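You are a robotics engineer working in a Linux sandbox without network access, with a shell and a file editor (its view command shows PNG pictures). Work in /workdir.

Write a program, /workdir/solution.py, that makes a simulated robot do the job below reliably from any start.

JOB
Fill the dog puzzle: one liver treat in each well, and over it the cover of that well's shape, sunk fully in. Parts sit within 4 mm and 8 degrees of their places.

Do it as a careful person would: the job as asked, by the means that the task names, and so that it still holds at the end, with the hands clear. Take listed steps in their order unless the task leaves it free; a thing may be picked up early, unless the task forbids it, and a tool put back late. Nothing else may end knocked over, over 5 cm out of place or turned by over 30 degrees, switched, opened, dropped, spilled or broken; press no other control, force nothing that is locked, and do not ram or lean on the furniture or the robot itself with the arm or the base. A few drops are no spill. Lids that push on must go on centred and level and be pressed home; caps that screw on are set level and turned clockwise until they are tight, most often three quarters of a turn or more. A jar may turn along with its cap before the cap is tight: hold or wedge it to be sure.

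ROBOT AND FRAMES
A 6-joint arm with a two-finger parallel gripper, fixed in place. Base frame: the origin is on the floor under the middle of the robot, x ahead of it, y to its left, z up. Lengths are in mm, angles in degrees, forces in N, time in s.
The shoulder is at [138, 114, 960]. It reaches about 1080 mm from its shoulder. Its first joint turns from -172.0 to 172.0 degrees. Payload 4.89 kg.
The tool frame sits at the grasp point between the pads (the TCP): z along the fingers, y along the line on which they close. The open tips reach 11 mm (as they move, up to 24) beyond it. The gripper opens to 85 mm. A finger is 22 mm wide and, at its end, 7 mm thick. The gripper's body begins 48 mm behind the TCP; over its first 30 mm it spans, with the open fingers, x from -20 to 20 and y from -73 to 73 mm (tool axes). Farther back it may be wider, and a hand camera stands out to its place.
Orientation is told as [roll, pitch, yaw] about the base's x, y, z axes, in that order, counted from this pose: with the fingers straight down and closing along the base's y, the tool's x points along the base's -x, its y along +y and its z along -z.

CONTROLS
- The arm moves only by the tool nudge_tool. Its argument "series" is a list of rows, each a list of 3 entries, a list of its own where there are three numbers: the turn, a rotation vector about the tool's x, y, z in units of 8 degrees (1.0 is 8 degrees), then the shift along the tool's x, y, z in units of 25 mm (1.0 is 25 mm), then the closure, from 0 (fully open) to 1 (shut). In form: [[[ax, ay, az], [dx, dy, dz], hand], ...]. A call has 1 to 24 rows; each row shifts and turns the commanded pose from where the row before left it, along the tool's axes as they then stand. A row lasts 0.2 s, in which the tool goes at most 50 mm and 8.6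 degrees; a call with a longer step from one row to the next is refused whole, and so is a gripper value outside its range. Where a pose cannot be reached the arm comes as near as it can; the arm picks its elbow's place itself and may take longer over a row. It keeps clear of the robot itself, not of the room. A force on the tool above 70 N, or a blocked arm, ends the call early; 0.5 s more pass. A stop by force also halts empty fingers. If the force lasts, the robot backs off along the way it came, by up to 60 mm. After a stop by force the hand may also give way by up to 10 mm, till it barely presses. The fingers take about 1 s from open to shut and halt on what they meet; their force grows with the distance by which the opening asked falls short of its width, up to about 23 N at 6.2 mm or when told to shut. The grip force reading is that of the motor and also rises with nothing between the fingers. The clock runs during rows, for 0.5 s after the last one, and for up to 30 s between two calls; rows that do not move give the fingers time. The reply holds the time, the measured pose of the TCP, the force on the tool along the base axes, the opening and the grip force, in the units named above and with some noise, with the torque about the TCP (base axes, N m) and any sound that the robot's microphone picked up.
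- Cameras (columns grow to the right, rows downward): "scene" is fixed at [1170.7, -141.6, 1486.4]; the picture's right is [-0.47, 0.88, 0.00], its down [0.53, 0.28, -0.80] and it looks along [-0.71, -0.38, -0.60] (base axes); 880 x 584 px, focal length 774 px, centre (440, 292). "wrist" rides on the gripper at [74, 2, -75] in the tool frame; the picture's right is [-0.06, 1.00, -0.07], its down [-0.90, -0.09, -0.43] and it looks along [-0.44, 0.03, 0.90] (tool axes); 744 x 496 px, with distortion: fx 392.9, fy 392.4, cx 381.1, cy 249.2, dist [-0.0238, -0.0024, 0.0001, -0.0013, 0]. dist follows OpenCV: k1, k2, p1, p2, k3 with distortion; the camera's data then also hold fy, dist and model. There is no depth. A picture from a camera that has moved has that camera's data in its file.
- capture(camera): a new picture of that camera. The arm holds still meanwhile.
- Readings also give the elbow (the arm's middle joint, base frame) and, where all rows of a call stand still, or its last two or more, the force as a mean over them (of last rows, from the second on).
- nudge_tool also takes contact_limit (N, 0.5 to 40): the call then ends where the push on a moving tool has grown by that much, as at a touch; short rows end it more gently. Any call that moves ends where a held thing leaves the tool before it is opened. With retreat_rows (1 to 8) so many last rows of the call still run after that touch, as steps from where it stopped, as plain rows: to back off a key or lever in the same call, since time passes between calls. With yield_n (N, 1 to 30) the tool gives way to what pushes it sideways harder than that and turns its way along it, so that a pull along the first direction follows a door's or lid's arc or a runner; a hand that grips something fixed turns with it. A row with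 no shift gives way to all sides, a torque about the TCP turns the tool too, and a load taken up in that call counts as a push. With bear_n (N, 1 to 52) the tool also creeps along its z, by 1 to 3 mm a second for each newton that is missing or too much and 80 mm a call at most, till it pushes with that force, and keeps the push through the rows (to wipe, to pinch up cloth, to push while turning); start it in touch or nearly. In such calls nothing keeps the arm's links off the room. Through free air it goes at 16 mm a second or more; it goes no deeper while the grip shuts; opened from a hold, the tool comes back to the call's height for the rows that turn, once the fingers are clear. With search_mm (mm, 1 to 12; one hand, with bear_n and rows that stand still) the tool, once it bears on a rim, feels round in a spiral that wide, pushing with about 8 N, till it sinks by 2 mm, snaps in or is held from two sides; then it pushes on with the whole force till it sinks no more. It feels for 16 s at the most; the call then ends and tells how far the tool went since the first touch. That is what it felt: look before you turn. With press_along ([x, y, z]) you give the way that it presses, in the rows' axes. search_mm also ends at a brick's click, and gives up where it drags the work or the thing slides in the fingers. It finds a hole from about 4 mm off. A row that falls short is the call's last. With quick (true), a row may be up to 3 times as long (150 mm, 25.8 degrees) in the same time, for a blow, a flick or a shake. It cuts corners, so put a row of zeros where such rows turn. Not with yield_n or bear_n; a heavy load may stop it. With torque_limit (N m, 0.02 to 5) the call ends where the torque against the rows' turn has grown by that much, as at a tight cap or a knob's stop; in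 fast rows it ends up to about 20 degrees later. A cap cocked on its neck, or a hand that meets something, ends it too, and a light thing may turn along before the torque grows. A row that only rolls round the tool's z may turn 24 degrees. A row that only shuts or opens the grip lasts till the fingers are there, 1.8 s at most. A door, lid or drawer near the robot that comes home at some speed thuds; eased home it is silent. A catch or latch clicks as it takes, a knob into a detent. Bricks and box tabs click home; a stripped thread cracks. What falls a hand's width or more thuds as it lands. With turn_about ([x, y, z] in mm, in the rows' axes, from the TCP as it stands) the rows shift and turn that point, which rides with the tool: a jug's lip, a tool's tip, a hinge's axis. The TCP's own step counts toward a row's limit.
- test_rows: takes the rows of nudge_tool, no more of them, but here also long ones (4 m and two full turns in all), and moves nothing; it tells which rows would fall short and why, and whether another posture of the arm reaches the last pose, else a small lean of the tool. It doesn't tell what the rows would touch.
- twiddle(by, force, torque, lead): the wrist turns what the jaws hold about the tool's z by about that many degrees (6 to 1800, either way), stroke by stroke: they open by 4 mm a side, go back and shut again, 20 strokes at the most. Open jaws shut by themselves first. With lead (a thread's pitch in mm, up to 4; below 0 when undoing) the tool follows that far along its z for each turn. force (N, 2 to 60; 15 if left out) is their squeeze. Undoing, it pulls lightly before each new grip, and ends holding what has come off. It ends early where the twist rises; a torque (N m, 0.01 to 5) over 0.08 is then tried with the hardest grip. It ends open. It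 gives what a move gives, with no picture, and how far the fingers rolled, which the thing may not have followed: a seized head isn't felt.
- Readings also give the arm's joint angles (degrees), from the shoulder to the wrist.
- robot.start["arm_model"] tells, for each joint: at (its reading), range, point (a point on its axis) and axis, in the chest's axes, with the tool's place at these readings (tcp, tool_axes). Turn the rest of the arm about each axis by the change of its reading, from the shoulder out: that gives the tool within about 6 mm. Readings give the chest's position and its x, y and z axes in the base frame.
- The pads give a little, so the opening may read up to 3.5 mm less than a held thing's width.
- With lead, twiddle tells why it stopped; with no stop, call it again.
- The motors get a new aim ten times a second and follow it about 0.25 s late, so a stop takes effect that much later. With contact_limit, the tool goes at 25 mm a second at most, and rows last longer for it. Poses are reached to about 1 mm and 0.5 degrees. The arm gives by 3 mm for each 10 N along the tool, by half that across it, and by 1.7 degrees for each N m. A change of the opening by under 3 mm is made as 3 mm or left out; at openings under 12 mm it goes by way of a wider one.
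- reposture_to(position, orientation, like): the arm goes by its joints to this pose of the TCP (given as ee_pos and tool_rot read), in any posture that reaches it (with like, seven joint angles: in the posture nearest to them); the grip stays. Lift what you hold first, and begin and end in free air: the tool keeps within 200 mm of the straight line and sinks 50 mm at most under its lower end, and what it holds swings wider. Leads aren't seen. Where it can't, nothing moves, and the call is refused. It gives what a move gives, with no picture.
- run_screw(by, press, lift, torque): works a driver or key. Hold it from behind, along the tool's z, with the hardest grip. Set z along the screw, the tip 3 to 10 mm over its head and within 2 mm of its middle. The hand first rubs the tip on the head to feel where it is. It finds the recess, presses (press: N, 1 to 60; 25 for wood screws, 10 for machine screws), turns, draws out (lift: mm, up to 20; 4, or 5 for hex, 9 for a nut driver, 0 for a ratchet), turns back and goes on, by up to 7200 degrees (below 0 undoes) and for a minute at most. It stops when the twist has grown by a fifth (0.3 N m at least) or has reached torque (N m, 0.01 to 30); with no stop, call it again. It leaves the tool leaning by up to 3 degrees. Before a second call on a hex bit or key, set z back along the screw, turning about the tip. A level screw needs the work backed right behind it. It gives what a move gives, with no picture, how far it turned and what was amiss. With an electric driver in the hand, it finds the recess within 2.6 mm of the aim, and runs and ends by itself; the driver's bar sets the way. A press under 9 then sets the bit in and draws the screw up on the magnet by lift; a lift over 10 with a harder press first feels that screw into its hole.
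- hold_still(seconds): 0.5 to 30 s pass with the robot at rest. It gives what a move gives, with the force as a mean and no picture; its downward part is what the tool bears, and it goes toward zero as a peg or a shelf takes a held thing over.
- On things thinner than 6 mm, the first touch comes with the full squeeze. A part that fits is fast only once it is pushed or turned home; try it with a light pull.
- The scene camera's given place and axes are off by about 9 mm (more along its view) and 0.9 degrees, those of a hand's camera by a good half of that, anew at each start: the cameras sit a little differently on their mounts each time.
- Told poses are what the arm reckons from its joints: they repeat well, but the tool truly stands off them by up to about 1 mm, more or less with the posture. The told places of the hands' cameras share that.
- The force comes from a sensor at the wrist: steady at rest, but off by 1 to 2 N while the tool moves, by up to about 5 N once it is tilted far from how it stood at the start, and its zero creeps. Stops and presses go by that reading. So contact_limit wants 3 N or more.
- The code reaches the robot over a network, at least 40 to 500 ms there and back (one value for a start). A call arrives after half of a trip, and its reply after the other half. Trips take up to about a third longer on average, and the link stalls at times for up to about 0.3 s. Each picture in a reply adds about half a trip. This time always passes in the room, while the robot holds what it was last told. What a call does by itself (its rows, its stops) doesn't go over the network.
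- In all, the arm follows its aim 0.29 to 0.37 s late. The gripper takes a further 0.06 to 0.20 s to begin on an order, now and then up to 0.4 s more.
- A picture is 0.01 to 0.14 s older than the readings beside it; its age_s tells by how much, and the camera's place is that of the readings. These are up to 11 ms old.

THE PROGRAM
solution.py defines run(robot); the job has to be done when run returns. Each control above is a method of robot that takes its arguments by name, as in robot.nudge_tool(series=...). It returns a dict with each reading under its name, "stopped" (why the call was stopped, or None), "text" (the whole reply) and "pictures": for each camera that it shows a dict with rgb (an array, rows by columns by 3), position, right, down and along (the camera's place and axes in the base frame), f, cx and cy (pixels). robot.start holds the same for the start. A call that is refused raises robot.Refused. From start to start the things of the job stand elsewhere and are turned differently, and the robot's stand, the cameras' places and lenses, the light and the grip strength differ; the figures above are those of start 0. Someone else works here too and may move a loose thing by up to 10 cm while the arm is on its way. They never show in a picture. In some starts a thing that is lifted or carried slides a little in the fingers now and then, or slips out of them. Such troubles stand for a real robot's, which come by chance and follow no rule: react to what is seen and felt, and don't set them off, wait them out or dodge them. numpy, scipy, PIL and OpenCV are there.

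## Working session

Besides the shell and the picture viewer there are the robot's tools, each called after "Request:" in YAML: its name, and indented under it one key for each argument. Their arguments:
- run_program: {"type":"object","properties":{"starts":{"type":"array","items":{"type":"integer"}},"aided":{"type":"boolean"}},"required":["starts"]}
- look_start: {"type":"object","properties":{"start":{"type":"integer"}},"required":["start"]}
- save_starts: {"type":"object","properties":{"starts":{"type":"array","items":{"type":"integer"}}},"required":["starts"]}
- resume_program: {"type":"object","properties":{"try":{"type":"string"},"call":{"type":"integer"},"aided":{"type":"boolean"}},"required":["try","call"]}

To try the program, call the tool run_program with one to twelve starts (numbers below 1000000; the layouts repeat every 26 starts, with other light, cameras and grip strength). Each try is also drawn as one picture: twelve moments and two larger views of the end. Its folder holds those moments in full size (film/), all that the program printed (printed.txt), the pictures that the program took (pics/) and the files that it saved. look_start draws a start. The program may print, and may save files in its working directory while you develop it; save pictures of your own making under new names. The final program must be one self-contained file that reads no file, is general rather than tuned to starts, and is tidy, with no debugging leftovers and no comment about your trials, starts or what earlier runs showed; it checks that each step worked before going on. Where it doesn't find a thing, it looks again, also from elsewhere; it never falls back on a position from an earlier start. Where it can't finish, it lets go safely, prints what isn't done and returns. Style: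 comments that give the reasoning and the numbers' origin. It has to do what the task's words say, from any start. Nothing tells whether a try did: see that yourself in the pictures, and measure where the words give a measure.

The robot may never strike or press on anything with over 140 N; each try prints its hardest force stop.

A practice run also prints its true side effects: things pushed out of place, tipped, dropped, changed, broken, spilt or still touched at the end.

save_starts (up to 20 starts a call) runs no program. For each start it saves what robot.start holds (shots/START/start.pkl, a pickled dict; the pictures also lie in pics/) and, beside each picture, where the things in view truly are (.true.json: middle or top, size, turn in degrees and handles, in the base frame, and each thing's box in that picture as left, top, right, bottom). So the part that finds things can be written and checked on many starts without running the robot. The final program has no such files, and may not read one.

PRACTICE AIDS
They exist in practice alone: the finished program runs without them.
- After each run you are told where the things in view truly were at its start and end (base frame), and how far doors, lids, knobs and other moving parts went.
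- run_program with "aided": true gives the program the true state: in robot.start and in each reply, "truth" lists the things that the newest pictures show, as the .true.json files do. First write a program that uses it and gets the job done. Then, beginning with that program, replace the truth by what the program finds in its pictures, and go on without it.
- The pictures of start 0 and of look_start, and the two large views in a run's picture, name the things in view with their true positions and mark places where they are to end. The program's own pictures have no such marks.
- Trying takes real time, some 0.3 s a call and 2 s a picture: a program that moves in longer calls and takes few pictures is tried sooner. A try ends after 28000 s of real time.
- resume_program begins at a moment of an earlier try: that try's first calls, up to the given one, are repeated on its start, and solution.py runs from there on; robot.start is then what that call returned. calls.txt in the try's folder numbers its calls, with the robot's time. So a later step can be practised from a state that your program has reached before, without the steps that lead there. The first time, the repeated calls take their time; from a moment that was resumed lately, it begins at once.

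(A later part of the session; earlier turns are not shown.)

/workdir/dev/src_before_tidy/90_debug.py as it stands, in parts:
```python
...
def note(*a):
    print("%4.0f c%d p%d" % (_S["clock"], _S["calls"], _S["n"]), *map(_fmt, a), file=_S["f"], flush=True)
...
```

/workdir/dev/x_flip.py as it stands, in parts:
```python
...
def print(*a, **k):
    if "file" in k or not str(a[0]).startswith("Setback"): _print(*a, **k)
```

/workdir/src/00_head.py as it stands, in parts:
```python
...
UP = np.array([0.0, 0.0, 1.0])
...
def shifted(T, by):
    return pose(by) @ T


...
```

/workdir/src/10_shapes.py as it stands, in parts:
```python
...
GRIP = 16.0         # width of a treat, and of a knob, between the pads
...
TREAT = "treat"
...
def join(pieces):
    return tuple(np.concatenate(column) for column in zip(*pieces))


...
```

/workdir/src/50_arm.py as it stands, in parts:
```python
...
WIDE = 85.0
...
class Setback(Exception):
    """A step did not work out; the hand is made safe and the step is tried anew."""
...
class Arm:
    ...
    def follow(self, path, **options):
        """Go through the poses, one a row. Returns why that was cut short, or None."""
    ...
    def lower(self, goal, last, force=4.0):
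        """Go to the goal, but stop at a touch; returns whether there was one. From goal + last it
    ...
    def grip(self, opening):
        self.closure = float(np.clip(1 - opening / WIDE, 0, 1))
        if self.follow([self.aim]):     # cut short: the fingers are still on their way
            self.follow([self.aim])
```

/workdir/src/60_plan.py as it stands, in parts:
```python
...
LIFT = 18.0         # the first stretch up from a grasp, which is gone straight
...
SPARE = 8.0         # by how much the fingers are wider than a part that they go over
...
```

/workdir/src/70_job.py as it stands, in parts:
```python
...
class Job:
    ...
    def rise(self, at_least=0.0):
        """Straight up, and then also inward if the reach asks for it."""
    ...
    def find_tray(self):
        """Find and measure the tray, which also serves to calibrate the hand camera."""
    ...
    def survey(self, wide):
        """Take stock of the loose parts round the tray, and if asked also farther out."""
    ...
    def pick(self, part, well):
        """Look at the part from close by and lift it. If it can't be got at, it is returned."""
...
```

View /workdir/pics/a.png

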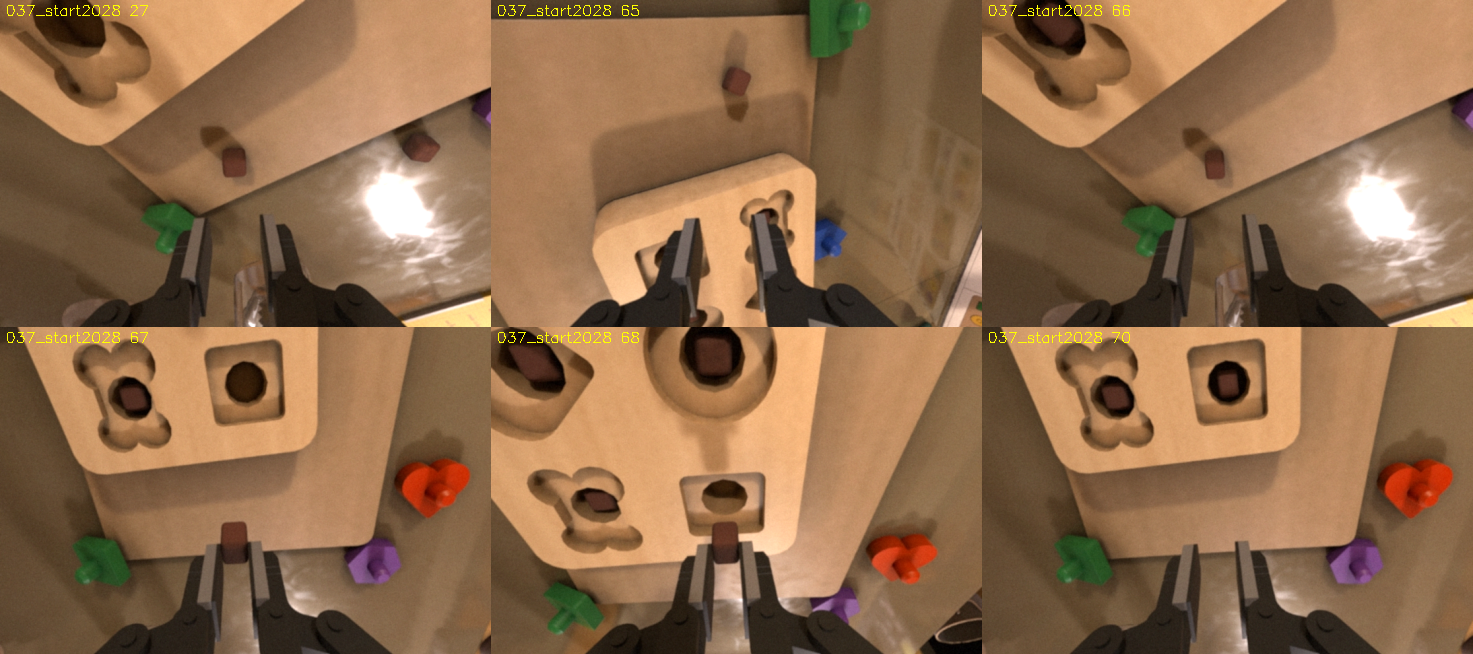

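```bash
cd /workdir && cat > dev/t_events2.py <<'E'
import glob,re,sys,numpy as np
tot={}
for f in sorted(glob.glob('/workdir/runs/0*/log.txt')):
    name=f.split('/')[3]
    if not sys.argv[1]<=name[:3]<=sys.argv[2]: continue
    kind=None; L=open(f).read().splitlines()
    T={int(l.split()[0]):float(l.split()[1]) for l in open(f.replace('log.txt','calls.txt')) if l[0].isdigit()}
    cur=None; seqs=[]
    for i,l in enumerate(L):
        w=l.split()
        if len(w)<5: continue
        if w[3]=='part': kind=w[4]
        if w[3]=='grip': cur=[]; seqs.append((kind,cur))
        if w[3]=='shut' and cur is not None:
            c=int(w[1][1:])
            try: cur.append((float(w[4]),float(w[5]),round(T[c]-T[c-1],1)))
            except: pass
        if w[3]=='STOP' and 'left the tool' in l and L[i+1].split()[3]=='shut': cur.append('S')
    t=[c for k,c in seqs if k=='treat' and c]
    odd=[c for c in t if 'S' in c or any((o<-1.25 or o>1 or fo>12) for o,fo,_ in [x for x in c if x!='S'][1::2])]
    a=tot.setdefault(name[:3],[0,0,0]); a[0]+=1; a[1]+=len(t); a[2]+=len(odd)
    for c in odd: print(name[:3],name[9:],' '.join('S' if x=='S' else '%.1f/%.0f/%.1fs'%x for x in c[:7]))
print(tot)
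E
python3 dev/t_events2.py 000 037; ls dev; grep -n "def " dev/x_drop*.py 2>/dev/null
```

```text
024 55 2.7/0/1.1s -2.2/0/1.2s -6.1/1/1.2s
024 55 1.9/0/1.1s -1.7/0/1.4s -6.1/0/1.1s
024 62 1.8/0/1.2s S -2.5/0/2.7s -5.4/0/1.7s
028 60 2.0/0/1.3s -2.7/0/1.2s -5.4/0/1.7s
028 64 3.0/0/1.2s -2.0/0/1.3s -4.8/0/1.7s
029 110 2.3/0/1.4s -1.6/0/1.5s 2.3/0/1.0s -2.4/0/1.1s 2.3/0/1.0s -2.4/0/1.1s 2.3/0/1.0s
029 28 2.1/0/1.0s -1.7/0/1.5s 2.1/0/1.1s -3.5/0/5.7s 2.5/0/1.1s -3.5/0/1.1s 2.5/0/1.1s
029 28 2.1/0/1.3s 6.3/0/1.5s 2.1/0/1.1s -1.7/0/1.1s 2.1/0/1.0s -2.1/2/1.1s 2.5/0/1.1s
029 28 2.5/0/1.1s -1.4/0/1.1s 2.5/0/1.5s -2.1/0/1.1s 2.5/0/1.1s -3.5/0/1.2s 2.8/1/1.3s
030 111 2.0/0/1.6s S -1.2/2/2.1s 2.3/0/1.8s -1.5/3/1.4s
031 1014 2.1/0/1.1s -1.8/0/1.5s 2.1/0/1.1s -1.8/0/1.1s 2.1/0/1.1s -2.7/0/1.1s 2.1/0/1.1s
031 1016 2.5/0/1.2s S 1.7/1/2.1s 2.9/0/1.5s 6.7/0/1.9s 2.5/0/0.9s -1.7/7/1.1s
031 1016 2.9/0/1.2s S -1.3/0/1.9s 2.5/0/1.6s -2.1/0/1.1s 2.5/0/1.2s -2.5/2/1.1s
031 1016 2.9/0/1.1s -0.9/0/1.2s 2.9/0/0.9s -2.1/0/1.1s 2.9/0/1.1s -2.8/0/1.2s 2.9/0/1.1s
031 1016 2.5/0/1.2s -0.9/20/1.1s
031 1016 2.5/0/1.2s -0.9/13/1.1s
031 1016 2.5/0/1.1s -1.3/0/1.5s 2.5/0/1.1s -1.7/2/1.1s 2.1/0/1.2s S 0.2/1/2.0s
031 1016 2.1/0/1.2s -0.9/0/1.5s 2.1/0/1.5s -1.7/0/1.4s 2.1/0/1.1s -2.1/2/1.1s 2.5/0/1.2s
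031 1018 2.9/0/1.0s -1.0/18/1.1s
031 1018 2.9/0/1.1s S -1.5/0/2.0s 2.5/0/1.4s -2.4/0/1.1s 2.9/0/1.3s -2.4/2/1.1s
031 1018 2.9/0/1.0s -1.0/18/1.1s
031 1018 2.5/0/1.1s -1.5/0/1.4s 2.5/0/1.1s -2.4/0/1.1s 2.9/0/1.1s -2.4/2/1.1s 2.5/0/1.2s
031 1020 2.8/0/1.3s -2.9/35/1.3s
031 1020 2.0/0/1.3s -2.1/0/1.8s 2.0/0/1.2s -2.1/0/1.3s 2.0/0/1.3s -2.4/1/1.3s 2.3/0/1.3s
031 111 2.0/0/1.4s S 0.4/1/2.1s 2.3/0/1.8s -1.5/3/1.4s
031 111 2.8/0/1.4s S 2.0/1/2.1s 2.0/0/1.3s -2.0/0/1.4s 2.3/0/1.4s S
031 111 2.0/0/1.3s S -1.5/0/2.0s 2.3/0/1.4s -1.5/3/1.3s 2.0/0/1.4s -1.5/4/1.4s
031 111 2.8/0/1.4s S 5.2/1/2.1s 2.3/0/1.3s -2.5/0/1.4s 2.8/0/1.4s -2.8/3/1.3s
034 1021 2.1/0/1.1s S -1.2/0/0.9s 2.7/0/1.6s S -1.5/0/0.9s 2.4/0/1.1s
034 1021 2.7/0/1.2s S -1.2/0/0.9s 2.7/0/1.6s -1.2/2/1.3s 2.4/0/1.1s -1.5/5/1.1s
034 1026 2.3/0/1.0s -1.6/0/1.6s 2.3/0/1.1s -2.5/0/1.1s 2.3/0/1.1s -2.5/0/1.1s 2.3/0/1.1s
035 1019 3.0/0/1.1s S -1.3/1/0.9s 2.6/0/1.5s -1.3/2/1.1s 2.2/0/1.1s -1.8/5/1.7s
035 1021 2.7/0/1.1s S -1.2/1/0.9s 2.7/0/1.5s -1.5/2/1.2s 2.4/0/1.1s -1.5/4/1.9s
035 1021 2.7/0/1.1s S -1.5/0/0.9s 2.4/0/1.1s -1.5/2/1.2s 2.1/0/1.1s -2.1/3/1.1s
035 1021 2.7/0/1.3s S -0.9/1/0.9s 2.1/0/1.6s 2.4/1/1.9s 2.7/0/0.9s -1.2/5/1.1s
035 1021 2.4/0/1.1s -1.2/0/1.6s 2.7/0/1.6s -1.2/1/1.1s 2.4/0/1.6s -1.5/6/1.3s
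035 1021 2.1/0/1.1s -1.2/2/1.6s 2.4/0/1.6s -1.5/2/1.3s 2.4/0/1.1s -1.5/4/1.9s
035 1021 2.4/0/1.1s -1.2/0/1.6s 2.4/0/1.6s -1.5/2/1.1s 2.4/0/1.1s -2.1/4/2.0s
035 1021 2.1/0/1.1s -1.5/0/1.6s 2.4/0/1.1s -2.1/2/1.1s 2.1/0/1.1s -2.1/3/1.1s
035 1021 2.7/0/1.1s -2.1/28/1.2s
035 1021 2.7/0/1.1s -1.2/0/1.2s 2.7/0/1.5s -1.5/2/1.1s 2.1/0/1.1s 0.3/2/1.9s 2.4/0/1.1s
037 2028 2.8/0/1.3s -1.5/25/1.2s
037 2028 2.0/0/1.3s -2.0/0/1.7s 2.0/0/1.3s -2.0/0/1.2s 2.0/0/1.3s -2.8/0/1.2s 2.0/0/1.2s
037 2030 2.5/0/1.4s -1.5/0/1.3s 2.5/0/1.7s -2.5/0/1.3s 2.5/0/1.4s -3.4/0/1.3s 2.5/0/1.5s
037 2030 3.2/0/1.4s S -0.5/3/1.1s 2.5/0/1.8s -0.5/4/1.3s
037 2030 2.5/0/1.3s 5.5/0/2.2s 2.5/0/1.3s -1.8/1/1.1s 2.2/0/1.3s -1.8/3/2.3s
037 2033 5.4/0/1.1s -1.8/0/1.1s 5.4/0/1.2s -1.8/0/1.1s 5.4/0/1.1s -2.6/0/1.1s 5.4/0/1.1s
037 2040 2.3/0/1.5s S -1.3/0/1.3s 2.7/0/2.0s -1.7/1/1.5s 3.1/0/1.5s -2.1/3/1.5s
{'008': [2, 0, 0], '009': [2, 0, 0], '010': [4, 25, 0], '011': [2, 12, 0], '012': [1, 1, 0], '013': [1, 1, 0], '014': [1, 0, 0], '015': [2, 17, 0], '016': [2, 0, 0], '017': [2, 0, 0], '018': [2, 1, 0], '019': [6, 36, 0], '020': [6, 37, 0], '021': [1, 1, 0], '022': [1, 1, 0], '023': [2, 0, 0], '024': [6, 39, 3], '025': [2, 15, 0], '027': [4, 24, 0], '028': [6, 43, 2], '029': [6, 39, 4], '030': [4, 24, 1], '031': [8, 57, 18], '034': [6, 37, 3], '035': [3, 20, 10], '036': [3, 4, 0], '037': [6, 41, 7]}
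before_tidy.py
ed.py
fit1.pkl
fit10.pkl
fit11.pkl
fit12.pkl
fit2.pkl
fit3.pkl
fit4.pkl
fit5.pkl
fit6.pkl
fit7.pkl
fit8.pkl
fit9.pkl
geo0.py
geo1.py
hue.pkl
kin_tmp.py
lib.py
open.pkl
pits.pkl
s.sh
src_before_tidy
t_all.py
t_bone.py
t_cal.py
t_check.py
t_col.py
t_dims.py
t_drops.py
t_drops2.py
t_events.py
t_events2.py
t_false.py
t_find.py
t_held2.py
t_held3.py
t_hue.py
t_leads.py
t_look.py
t_map.py
t_moved.py
t_odd.py
t_open.py
t_open2.py
t_parts.py
t_pit.py
t_pit2.py
t_pit3.py
t_plan.py
t_prop.py
t_scene.py
t_show.py
t_sig.py
t_sig2.py
t_sig3.py
t_tables.py
t_tr.py
t_x.py
t_x2.py
t_x3.py
x0.npy
x_drop.py
x_drop2.py
x_drop3.py
x_drop4.py
x_flip.py
x_grip.py
x_moved.py
x_rub.py
x_stress.py
x_touch.py
x_twist.py
dev/x_drop.py:2:def _run(robot):
dev/x_drop.py:6:    def see(P):
dev/x_drop2.py:3:def _run(robot):
dev/x_drop2.py:8:    def see(P):
dev/x_drop3.py:3:def keep(*a, **k): pass
dev/x_drop3.py:4:def _run(robot):
dev/x_drop3.py:13:            def move(goal):
dev/x_drop3.py:16:            def see():
dev/x_drop4.py:3:def keep(*a, **k): pass
dev/x_drop4.py:4:def _run(robot):
dev/x_drop4.py:15:            def move(goal):
dev/x_drop4.py:18:            def see():
```

```bash
cd /workdir && cat dev/x_grip.py src/90_debug.py build.sh
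```

```text
def _run(robot):
    a=Arm(robot); T=[t for t in robot.start['truth'] if t['name']=='liver treat']; tr=robot.start['truth'][0]; w=16*tr['size'][0]/240
    note('w',w)
    for t,d in zip(T,(0,.6,1.2,1.8,2.5,3.5)):
        best=None
        for k in range(4):
            G=pose([*t['centre'][:2],t['foot_top_z'][0]])@pads_at(t['yaw']+90*k,0,7.5,w); q=a.kinematics.joints(shifted(G,50*UP))
            if q is not None and (best is None or abs(np.cos(np.radians(t['yaw']+90*k)))+abs(q[5])/1e3<best[0]): best=(abs(np.cos(np.radians(t['yaw']+90*k)))+abs(q[5])/1e3,G)
        if best is None: continue
        G=best[1]; a.move(shifted(G,60*UP)); a.grip(w+8); note('open',a.opening-w-8); a.feel(G); a.grip(w-d); r=a.reading
        note('ask',d,'squeeze',w-a.opening,'F',r['gripper_force'],r['ft_force'])
        a.move(shifted(G,50*UP)); note('  lifted',w-a.opening,a.reading['gripper_force'])
        robot.capture(camera='wrist'); note('  ',truth(TREAT,pose(np.array(t['centre'])+42*UP)@yawed(t['yaw']),1))
        a.feel(G); note('  down',w-a.opening,a.reading['gripper_force']); a.grip(w+5); a.move(shifted(G,60*UP))
    for o in (16,15.5,15,14.5,14,15,15,15):
        a.grip(24); a.grip(o); note('empty',o,a.opening,a.reading['gripper_force'])


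# ---- development only
import pickle as _pickle, time as _time, traceback as _tb
_S = {"n": 0, "truth": [], "keep": [], "clock": 0, "calls": 0, "f": None}
def _fmt(a):
    if isinstance(a, np.ndarray) and a.shape == (4, 4):
        return "<%.1f %.1f %.1f y%.1f t%.1f>" % (*a[:3, 3], np.degrees(np.arctan2(a[1, 0], a[0, 0])), min(angle(a[:3, 2], UP), 180 - angle(a[:3, 2], UP)))
    if isinstance(a, (list, tuple, np.ndarray)): return "[" + " ".join(map(_fmt, a)) + "]"
    if isinstance(a, (float, np.floating)): return "%.2f" % a
    return str(a)
def note(*a):
    print("%4.0f c%d p%d" % (_S["clock"], _S["calls"], _S["n"]), *map(_fmt, a), file=_S["f"], flush=True)
def keep(tag, **kw): _S["keep"].append(dict(tag=tag, n=_S["n"], **kw))
def truth(kind, T, scale):
    mid = apply(T, np.array([0, {"heart": -1.9, "house": 3.45}.get(kind, 0), 8 if kind == TREAT else 15]) * scale)
    c = [t for t in _S["truth"] if t["name"] in ("liver " + kind, kind + " cover")]
    if not c: return ""
    t = min(c, key=lambda t: np.linalg.norm(t["centre"] - mid)); p = PERIOD[kind]
    return "TRUE " + _fmt(np.round(t["centre"] - mid, 1)) + " dy%.0f t%s" % (0 if kind == "round" else (t["yaw"] - np.degrees(np.arctan2(T[1, 0], T[0, 0])) + p / 2) % p - p / 2, t["tilt"])
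class _Proxy:
    def __init__(self, robot): self.r = robot; self.start = robot.start; self.Refused = robot.Refused; self.last = robot.start
    def nudge_tool(self, **kw):
        r = self.last = self.r.nudge_tool(**kw); _S["clock"] = r["clock"]; _S["calls"] += 1
        if r["stopped"] and "as much as was asked" not in r["stopped"]: note("STOP", r["stopped"], r["ee_pos"], r["opening"])
        return r
    def capture(self, **kw):
        r = self.r.capture(**kw); _S["n"] += 1; _S["calls"] += 1; _S["truth"] = r.get("truth", [])
        p = dict(r["pictures"][kw["camera"]]); p["rgb"] = cv2.imencode(".png", p["rgb"])[1]
        keep("pic", pic=p, truth=_S["truth"], opening=self.last["opening"]); return {"pictures": r["pictures"]}
_run = run
def run(robot):
    _S["f"] = open("log.txt", "w"); t0 = _time.time()
    try: _run(_Proxy(robot))
    except Exception: note("CRASH", _tb.format_exc()); print(_tb.format_exc()[-400:])
    note("END", _time.time() - t0, _time.process_time()); _pickle.dump(_S["keep"], open("keep.pkl", "wb"))
#!/bin/sh
# build.sh dev|final
cd /workdir
if [ "$1" = final ]; then cat src/[0-8]*.py | grep -v '#D$' > solution.py; else cat src/[0-9]*.py $2 > solution.py; fi
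python3 -c "exec(open('solution.py').read())" && wc -l solution.py
```

```bash
cd /workdir && cat > dev/x_grip2.py <<'E'

def keep(*a, **k): pass
def _run(robot):
    class J(Job):
        def close_on(self, part, grip):
            arm, goal = self.arm, part.pose @ grip.tool
            arm.grip(grip.span + SPARE); arm.lower(shifted(goal, -0.7*UP*(part.kind==TREAT)), -LIFT * goal[:3, 2])
            for s in self.levels:
                out = []
                for k in range(self.n):
                    arm.grip(grip.span + 2.5); t0 = arm.reading['clock']
                    arm.closure = 1 - (grip.width - s) / WIDE
                    st = arm.follow([arm.aim]); r = arm.reading
                    st2 = arm.follow([arm.aim] * 3); r2 = arm.reading
                    out.append('%s%.1f/%.0f>%s%.1f/%.0f' % ('S' * bool(st), r['opening'] - grip.width, r['gripper_force'], 'S' * bool(st2), r2['opening'] - grip.width, r2['gripper_force']))
                note('X', part.kind, s, *out)
            arm.grip(grip.span + SPARE)
            raise Setback('next')
    job = J(robot); job.find_tray(); job.survey(False)
    job.arm.grip(0); note('X empty', job.arm.reading['gripper_force'], GRIP * job.bench.scale)
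    parts = sorted(job.bench.loose, key=lambda p: -p.match)
    cover = [p for p in parts if p.kind != TREAT][0]
    todo = [(cover, (0.8, 1.2, 1.6, 2.0, 2.4, 2.8), 6)] + [(p, (s,), 8) for p, s in zip([p for p in parts if p.kind == TREAT], (2.6, 2.3, 2.0, 1.7, 1.4, 1.0))]
    for p, job.levels, job.n in todo:
        try: job.pick(p, 'round' if p.kind == TREAT else p.kind)
        except Setback as e: note('SETBACK', str(e))
        job.rise()
E
./build.sh dev dev/x_grip2.py
```

```text
1931 solution.py
```

Request:
run_program:
  starts: [1016,1021,1023]
  aided: true

```text
start 1016: the program ran to its end; ended at 534 s after 340 calls; force stops 0; side effects: none; picture: runs/038_start1016/film.png
truly, at the start (base frame, mm): dog puzzle middle [564.0, -559.0, 782.0], turned -179.0 degrees; liver treat middle [632.0, -402.0, 774.0], turned 27.0 degrees; liver treat middle [775.0, -528.0, 774.0], turned -24.0 degrees; liver treat middle [445.0, -437.0, 774.0], turned -48.0 degrees; liver treat middle [502.0, -421.0, 774.0], turned 4.0 degrees; liver treat middle [551.0, -454.0, 774.0], turned 44.0 degrees; liver treat middle [586.0, -403.0, 774.0], turned -23.0 degrees; bone cover middle [269.0, -475.0, 774.0], turned 43.0 degrees; heart cover middle [817.0, -455.0, 768.0], turned -47.0 degrees; house cover middle [398.0, -691.0, 780.0], turned -151.0 degrees; square cover middle [841.0, -590.0, 768.0], turned -102.0 degrees; round cover middle [300.0, -612.0, 774.0], turned -39.0 degrees; hexagon cover middle [703.0, -316.0, 768.0], turned -26.0 degrees; orange half middle [123.0, -594.0, 781.0], turned -27.0 degrees; orange half middle [159.0, -652.0, 781.0], turned -27.0 degrees; fruit plate middle [124.0, -633.0, 765.0], turned -27.0 degrees
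truly, at the end (base frame, mm): dog puzzle middle [564.0, -559.0, 782.0], turned -179.0 degrees; liver treat middle [632.0, -402.0, 774.0], turned 26.0 degrees; liver treat middle [776.0, -527.0, 774.0], turned -25.0 degrees; liver treat middle [445.0, -437.0, 774.0], turned -49.0 degrees; liver treat middle [502.0, -422.0, 774.0], turned 4.0 degrees; liver treat middle [641.0, -453.0, 774.0], turned 45.0 degrees; liver treat middle [586.0, -403.0, 774.0], turned -23.0 degrees; bone cover middle [269.0, -475.0, 774.0], turned 43.0 degrees; heart cover middle [817.0, -455.0, 768.0], turned -47.0 degrees; house cover middle [398.0, -691.0, 780.0], turned -151.0 degrees; square cover middle [841.0, -590.0, 768.0], turned -102.0 degrees; hexagon cover middle [703.0, -316.0, 768.0], turned -26.0 degrees; treat board middle [556.0, -533.0, 760.0], turned -170.0 degrees; glass water bottle middle [965.0, -536.0, 895.0], turned -94.0 degrees; wire bail middle [965.0, -536.0, 1031.0], turned to 0.0 degrees (shut 0.0, open 115.0); bottle stopper middle [965.0, -536.0, 1036.0], turned -94.0 degrees
truly, parts that move: wire bail turns from 0 (shut) to 115 (open) degrees: 0 at the start, 0 to 0 on the way, 0 at the end

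start 1021: the program ran to its end; ended at 533 s after 337 calls; force stops 0; side effects: none; picture: runs/038_start1021/film.png
truly, at the start (base frame, mm): dog puzzle middle [565.0, -552.0, 788.0], turned -174.0 degrees; liver treat middle [805.0, -513.0, 780.0], turned 95.0 degrees; liver treat middle [434.0, -461.0, 780.0], turned 22.0 degrees; liver treat middle [553.0, -419.0, 780.0], turned -97.0 degrees; liver treat middle [494.0, -396.0, 767.0], turned 176.0 degrees; liver treat middle [386.0, -606.0, 780.0], turned -95.0 degrees; liver treat middle [334.0, -574.0, 780.0], turned 160.0 degrees; bone cover middle [368.0, -405.0, 782.0], turned 150.0 degrees; heart cover middle [796.0, -434.0, 786.0], turned 20.0 degrees; house cover middle [478.0, -713.0, 774.0], turned -118.0 degrees; square cover middle [782.0, -655.0, 786.0], turned -74.0 degrees; round cover middle [396.0, -537.0, 786.0], turned -158.0 degrees; hexagon cover middle [766.0, -346.0, 774.0], turned 85.0 degrees
truly, at the end (base frame, mm): dog puzzle middle [565.0, -552.0, 788.0], turned -174.0 degrees; liver treat middle [805.0, -513.0, 780.0], turned 95.0 degrees; liver treat middle [434.0, -461.0, 780.0], turned 21.0 degrees; liver treat middle [553.0, -419.0, 780.0], turned -95.0 degrees; liver treat middle [551.0, -381.0, 767.0], turned 148.0 degrees; liver treat middle [386.0, -606.0, 780.0], turned -93.0 degrees; liver treat middle [334.0, -574.0, 780.0], turned 162.0 degrees; bone cover middle [368.0, -404.0, 781.0], turned 150.0 degrees; heart cover middle [796.0, -434.0, 786.0], turned 19.0 degrees; house cover middle [478.0, -713.0, 774.0], turned -118.0 degrees; square cover middle [782.0, -655.0, 786.0], turned -74.0 degrees; round cover middle [396.0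, -537.0, 786.0], turned -158.0 degrees; hexagon cover middle [766.0, -346.0, 774.0], turned 85.0 degrees; treat board middle [576.0, -540.0, 766.0], turned -178.0 degrees; orange half middle [186.0, -550.0, 786.0], turned -61.0 degrees; orange half middle [185.0, -616.0, 786.0], turned -61.0 degrees
truly, parts that move: wire bail turns from 0 (shut) to 115 (open) degrees: 0 at the start, 0 to 0 on the way, 0 at the end

start 1023: the program ran to its end; ended at 564 s after 337 calls; force stops 0; side effects: none; picture: runs/038_start1023/film.png
truly, at the start (base frame, mm): dog puzzle middle [602.0, -616.0, 796.0], turned 174.0 degrees; liver treat middle [811.0, -537.0, 788.0], turned -180.0 degrees; liver treat middle [852.0, -639.0, 788.0], turned 71.0 degrees; liver treat middle [344.0, -582.0, 776.0], turned -46.0 degrees; liver treat middle [339.0, -629.0, 776.0], turned 120.0 degrees; liver treat middle [386.0, -637.0, 788.0], turned 169.0 degrees; liver treat middle [516.0, -467.0, 788.0], turned -142.0 degrees; bone cover middle [425.0, -417.0, 782.0], turned 154.0 degrees; heart cover middle [893.0, -527.0, 782.0], turned -53.0 degrees; house cover middle [418.0, -698.0, 795.0], turned -125.0 degrees; square cover middle [441.0, -572.0, 795.0], turned -141.0 degrees; round cover middle [844.0, -705.0, 795.0], turned 141.0 degrees; hexagon cover middle [732.0, -422.0, 782.0], turned -151.0 degrees; orange half middle [242.0, -643.0, 794.0], turned -103.0 degrees; orange half middle [179.0, -627.0, 794.0], turned -104.0 degrees; treat board middle [618.0, -589.0, 774.0], turned -179.0 degrees
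truly, at the end (base frame, mm): dog puzzle middle [602.0, -616.0, 796.0], turned 174.0 degrees; liver treat middle [811.0, -537.0, 788.0], turned -179.0 degrees; liver treat middle [852.0, -639.0, 788.0], turned 71.0 degrees; liver treat middle [344.0, -582.0, 776.0], turned -58.0 degrees; liver treat middle [340.0, -629.0, 776.0], turned 120.0 degrees; liver treat middle [385.0, -637.0, 788.0], turned 169.0 degrees; liver treat middle [516.0, -467.0, 788.0], turned -142.0 degrees; bone cover middle [425.0, -417.0, 782.0], turned 154.0 degrees; heart cover middle [893.0, -527.0, 782.0], turned -53.0 degrees; house cover middle [418.0, -698.0, 795.0], turned -125.0 degrees; square cover middle [440.0, -573.0, 795.0], turned -141.0 degrees; round cover middle [844.0, -705.0, 795.0], turned 141.0 degrees; hexagon cover middle [732.0, -422.0, 782.0], turned -151.0 degrees; orange half middle [242.0, -643.0, 794.0], turned -103.0 degrees; fruit plate middle [206.0, -653.0, 778.0], turned -104.0 degrees; orange half middle [179.0, -627.0, 794.0], turned -104.0 degrees
truly, parts that move: wire bail turns from 0 (shut) to 115 (open) degrees: 0 at the start, 0 to 0 on the way, 0 at the end
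```

```bash
cd /workdir && for r in runs/038_*; do echo $r; grep -hE " (X|CRASH) " $r/log.txt | sed 's/.* X //'; done
```

```text
runs/038_start1016
empty 24.90 15.01
round 0.80 -0.2/1>-0.2/2 -0.2/0>-0.2/1 -0.2/3>-0.2/2 -0.2/0>-0.2/0 -0.2/2>-0.2/2 -0.2/0>-0.2/1
round 1.20 -0.2/2>-0.2/2 -0.2/4>-0.2/2 -0.2/2>-0.2/3 -0.2/3>-0.2/3 -0.2/3>-0.2/3 -0.2/3>-0.2/3
round 1.60 1.0/0>S-0.2/4 -0.6/0>S-0.2/2 -0.2/28>S2.1/0 -0.2/31>S-0.2/3 -0.2/0>S-0.2/2 S-0.2/4>S-0.2/2
round 2.00 -0.2/17>-0.2/16 -0.2/18>-0.2/18 -0.2/17>-0.2/17 -0.2/17>-0.2/17 -0.2/17>-0.2/18 -0.2/18>-0.2/17
round 2.40 -0.2/16>-0.2/17 -0.2/17>-0.2/17 -0.2/17>-0.2/18 -0.2/17>-0.2/17 -0.2/17>-0.2/17 -0.2/17>-0.2/17
round 2.80 -0.2/16>-0.2/17 -0.2/17>-0.2/17 -0.2/17>-0.2/17 -0.2/17>-0.2/17 -0.2/17>-0.2/17 -0.2/17>-0.2/17
treat 2.60 -0.6/7>-0.6/7 -0.6/6>-0.6/6 -0.6/6>-0.6/6 -0.6/6>-0.6/6 -0.6/6>-0.6/6 -0.6/6>-0.6/6 -0.6/6>-0.6/6 -0.6/7>-0.6/6
treat 2.30 -0.6/7>-0.6/7 -0.6/7>-0.6/7 -0.6/8>-0.6/8 -0.6/7>-0.6/8 -0.6/7>-0.6/8 -0.6/6>-0.6/7 -0.6/7>-0.6/7 -0.6/7>-0.6/7
treat 2.00 -0.6/4>-0.6/4 -0.6/6>-0.6/6 -0.6/7>-0.6/6 -0.6/6>-0.6/6 -0.6/6>-0.6/6 -0.6/6>-0.6/6 -0.6/6>-0.6/6 -0.6/7>-0.6/7
treat 1.70 -2.1/0>-2.1/0 -2.1/0>-2.1/0 -2.1/0>-2.1/0 -2.1/0>-2.1/0 -2.1/0>-2.1/0 -2.1/0>-2.1/0 -2.1/0>-2.1/0 -2.1/0>-2.1/0
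treat 1.40 -0.9/11>S2.1/1 -1.7/0>-1.7/0 -1.7/0>-1.7/0 -1.7/0>-1.7/0 -1.7/0>-1.7/0 -1.7/0>-1.7/0 -1.7/0>-1.7/0 -1.7/0>-1.7/0
treat 1.00 -0.2/1>-0.2/2 -0.2/2>-0.2/2 -0.2/2>-0.2/2 -0.2/1>-0.2/0 -0.2/2>-0.2/2 -0.2/3>-0.2/3 -0.2/1>-0.2/1 -0.2/2>-0.2/2
runs/038_start1021
empty 26.10 15.57
heart 0.80 -0.3/1>-0.3/0 -0.3/0>-0.3/0 -0.3/2>-0.3/3 -0.3/0>-0.3/1 -0.3/0>-0.3/0 -0.3/2>-0.3/2
heart 1.20 -0.3/3>-0.3/3 -0.3/3>-0.3/3 -0.3/3>-0.3/2 -0.3/4>-0.3/4 -0.3/3>-0.3/3 -0.3/4>-0.3/3
heart 1.60 S-0.3/2>-0.3/33 -0.3/31>-0.3/33 -0.3/33>-0.3/33 -0.3/34>-0.3/33 -0.3/32>-0.3/33 -0.3/32>-0.3/34
heart 2.00 -0.3/19>-0.3/19 -0.3/20>-0.3/19 -0.3/19>-0.3/19 -0.3/20>-0.3/20 -0.3/20>-0.3/20 -0.3/19>-0.3/19
heart 2.40 -0.3/19>-0.3/19 -0.3/19>-0.3/20 -0.3/19>-0.3/20 -0.3/19>-0.3/19 -0.3/20>-0.3/20 -0.3/20>-0.3/20
heart 2.80 -0.3/19>-0.3/19 -0.3/20>-0.3/19 -0.3/19>-0.3/20 -0.3/20>-0.3/19 -0.3/19>-0.3/19 -0.3/19>-0.3/19
treat 2.60 -0.3/5>-0.3/6 -0.9/6>-0.9/5 -0.9/7>-0.9/7 -0.9/7>-0.9/7 -0.9/8>-0.9/8 -0.9/8>-0.9/8 -0.9/8>-0.9/7 -0.9/7>-0.9/7
treat 2.30 -0.3/4>-0.3/4 -0.9/5>-0.9/6 -0.9/6>-0.9/7 -0.9/7>-0.9/7 -0.9/8>-0.9/8 -0.3/4>-0.3/4 -0.9/6>-0.9/6 -0.9/8>-0.9/8
treat 2.00 -0.3/4>-0.3/4 -0.9/6>-0.9/6 -0.3/4>-0.3/4 -0.3/3>-0.3/4 -0.3/4>-0.3/4 -0.3/5>-0.3/4 -0.3/4>-0.3/4 -0.3/4>-0.3/4
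treat 1.70 -0.3/3>-0.3/3 -0.3/3>-0.3/3 -0.3/4>-0.3/3 -0.3/3>-0.3/3 -0.3/3>-0.3/3 -0.3/4>-0.3/3 -0.3/3>-0.3/4 -0.3/4>-0.3/3
treat 1.40 -1.5/0>-1.5/0 -1.5/0>-1.5/0 -1.5/0>-1.5/0 -1.5/0>-1.5/0 -1.5/0>-1.5/0 -1.5/0>-1.5/0 -1.5/0>-1.5/0 -1.5/0>-1.5/0
treat 1.00 0.0/1>0.0/1 -0.3/2>-0.3/3 -0.3/3>-0.3/3 -0.3/1>-0.3/1 -0.3/3>-0.3/3 -0.3/3>-0.3/3 -0.3/1>-0.3/1 -0.3/2>-0.3/2
runs/038_start1023
empty 18.80 15.07
square 0.80 -0.3/2>-0.3/1 -0.3/0>-0.3/0 -0.3/0>-0.3/0 -0.3/2>-0.3/2 -0.3/1>-0.3/0 -0.3/0>-0.3/0
square 1.20 -0.3/1>-0.3/2 -0.3/2>-0.3/2 -0.3/2>-0.3/2 -0.3/2>-0.3/2 -0.3/3>-0.3/2 -0.3/2>-0.3/2
square 1.60 -0.3/18>-0.3/18 -0.3/17>-0.3/17 -0.3/17>-0.3/18 -0.3/17>-0.3/18 -0.3/17>-0.3/17 -0.3/18>-0.3/17
square 2.00 -0.3/18>-0.3/19 -0.3/18>-0.3/18 -0.3/18>-0.3/18 -0.3/18>-0.3/18 -0.3/18>-0.3/18 -0.3/18>-0.3/18
square 2.40 -0.3/18>-0.3/18 -0.3/18>-0.3/18 -0.3/18>-0.3/18 -0.3/19>-0.3/18 -0.3/19>-0.3/18 -0.3/18>-0.3/18
square 2.80 -0.3/18>-0.3/19 -0.3/19>-0.3/19 -0.3/18>-0.3/19 -0.3/18>-0.3/18 -0.3/18>-0.3/18 -0.3/18>-0.3/19
treat 2.60 -0.3/4>-0.3/4 -0.7/5>-0.7/5 -0.7/5>-0.7/6 -0.7/4>-0.7/5 -0.7/5>-0.7/5 -0.7/5>-0.7/5 -0.7/4>-0.7/5 -0.7/5>-0.7/5
treat 2.30 -0.7/5>-0.7/5 -0.7/5>-0.7/5 -0.7/5>-0.7/4 -0.7/5>-0.7/4 -0.7/5>-0.7/5 -0.7/4>-0.7/5 -0.7/5>-0.7/5 -0.7/4>-0.7/5
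treat 2.00 -0.3/3>-0.3/3 -0.3/3>-0.3/3 -0.7/4>-0.7/4 -0.3/3>-0.3/3 -0.7/5>-0.7/4 -0.3/3>-0.3/3 -0.3/2>-0.3/2 -0.7/4>-0.7/4
treat 1.70 -0.3/3>-0.3/3 -0.3/2>-0.3/2 -0.3/2>-0.3/2 -0.3/3>-0.3/2 -0.3/2>-0.3/2 -0.3/2>-0.3/2 -0.3/2>-0.3/2 -0.3/2>-0.3/3
treat 1.40 -0.3/3>-0.3/3 -0.3/3>-0.3/2 -0.3/2>-0.3/2 -0.3/2>-0.3/2 -0.3/2>-0.3/2 -0.3/3>-0.3/3 -0.3/2>-0.3/3 -0.3/2>-0.3/2
treat 1.00 0.0/1>0.0/1 -0.3/2>-0.3/2 -0.3/2>-0.3/2 -0.3/3>-0.3/2 -0.3/2>-0.3/2 -0.3/2>-0.3/2 -0.3/3>-0.3/2 -0.3/2>-0.3/2
```

```bash
cd /workdir && grep -h "^SQUEEZE" runs/024_start62/solution.py; grep -h -B4 -A3 "left the tool" runs/024_start62/log.txt | cut -c1-130; echo; for f in runs/0[123]*/log.txt; do awk -v f=$f '$4=="part"{k=$5} $4=="grip"{w=$6} $4=="shut"&&k=="treat"&&w>18.5{print f,w,$5,$6}' $f; done | tail -12
python3 - <<'E'
s=open('dev/x_grip2.py').read()
s=s.replace("shifted(goal, -0.7*UP*(part.kind==TREAT))","shifted(goal, -0.5*UP*(part.kind==TREAT))")
s=s.replace("(0.8, 1.2, 1.6, 2.0, 2.4, 2.8), 6)","(1.1, 1.3, 1.5, 1.7, 1.8, 1.9, 2.0, 2.1, 2.2), 3)").replace("(2.6, 2.3, 2.0, 1.7, 1.4, 1.0)","(2.3, 2.2, 2.1, 2.0, 1.9, 1.8)")
s=s.replace("""out.append('%s%.1f/%.0f>%s%.1f/%.0f' % ('S' * bool(st), r['opening'] - grip.width, r['gripper_force'], 'S' * bool(st2), r2['opening'] - grip.width, r2['gripper_force']))""","""out.append('%s%.0f' % ('S' * bool(st or st2 or abs(r['opening'] - r2['opening']) > .5), max(r['gripper_force'], r2['gripper_force'])))""")
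s=s.replace("note('X', part.kind, s, *out)","note('X', part.kind[:2] + '%.1f:' % s + ','.join(out) + '(%.1f)' % (r2['opening'] - grip.width))")
open('dev/x_grip2.py','w').write(s)
E
./build.sh dev dev/x_grip2.py
```

```text
SQUEEZE = 2.3           # mm by which a treat is gripped: 4 to 5 N, below the 7 N that dent food
 250 c129 p45 part treat 0.83 0.84 0.55 <508.0 -356.8 751.3 y78.8 t0.0> TRUE [-0.00 -0.20 0.10] dy0 t0
 250 c129 p45 grip 0.00 15.26 <508.0 -356.8 787.5 y78.8 t0.0> [-52.05 29.12 111.22 140.34 90.00 49.19] 0.00
 255 c130 p45 at [-0.33 -0.00 0.29] [0.04 0.20 0.03]
 256 c131 p45 shut 1.84 0.10 [-0.50 0.00 0.90]
 259 c132 p45 STOP stopped in row 1: the held thing left the tool; the commanded pose is now the measured one [507.70 -357.00 789.
 259 c132 p45 shut -2.46 0.00 [-0.40 -0.10 1.60]
 261 c133 p45 shut -5.36 0.00 [0.10 0.30 2.80]
 262 c134 p45 SETBACK the fingers missed the treat 23.20

runs/010_start5/log.txt <255.3 -0.59 6.20
runs/010_start5/log.txt <462.0 -0.59 3.60
runs/010_start5/log.txt <201.6 -0.59 5.80
runs/010_start6/log.txt <347.7 -0.54 4.70
runs/010_start6/log.txt <651.3 -0.54 3.60
runs/010_start6/log.txt <542.2 -0.54 3.10
runs/010_start6/log.txt <543.5 -0.94 5.20
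runs/010_start6/log.txt <392.6 -0.54 3.40
runs/010_start6/log.txt <528.6 -0.54 2.80
runs/011_start3/log.txt 22.39 -0.79 5.40
runs/019_start38/log.txt 21.44 2.46 0.10
runs/019_start38/log.txt 21.44 -1.04 7.70
1931 solution.py
```

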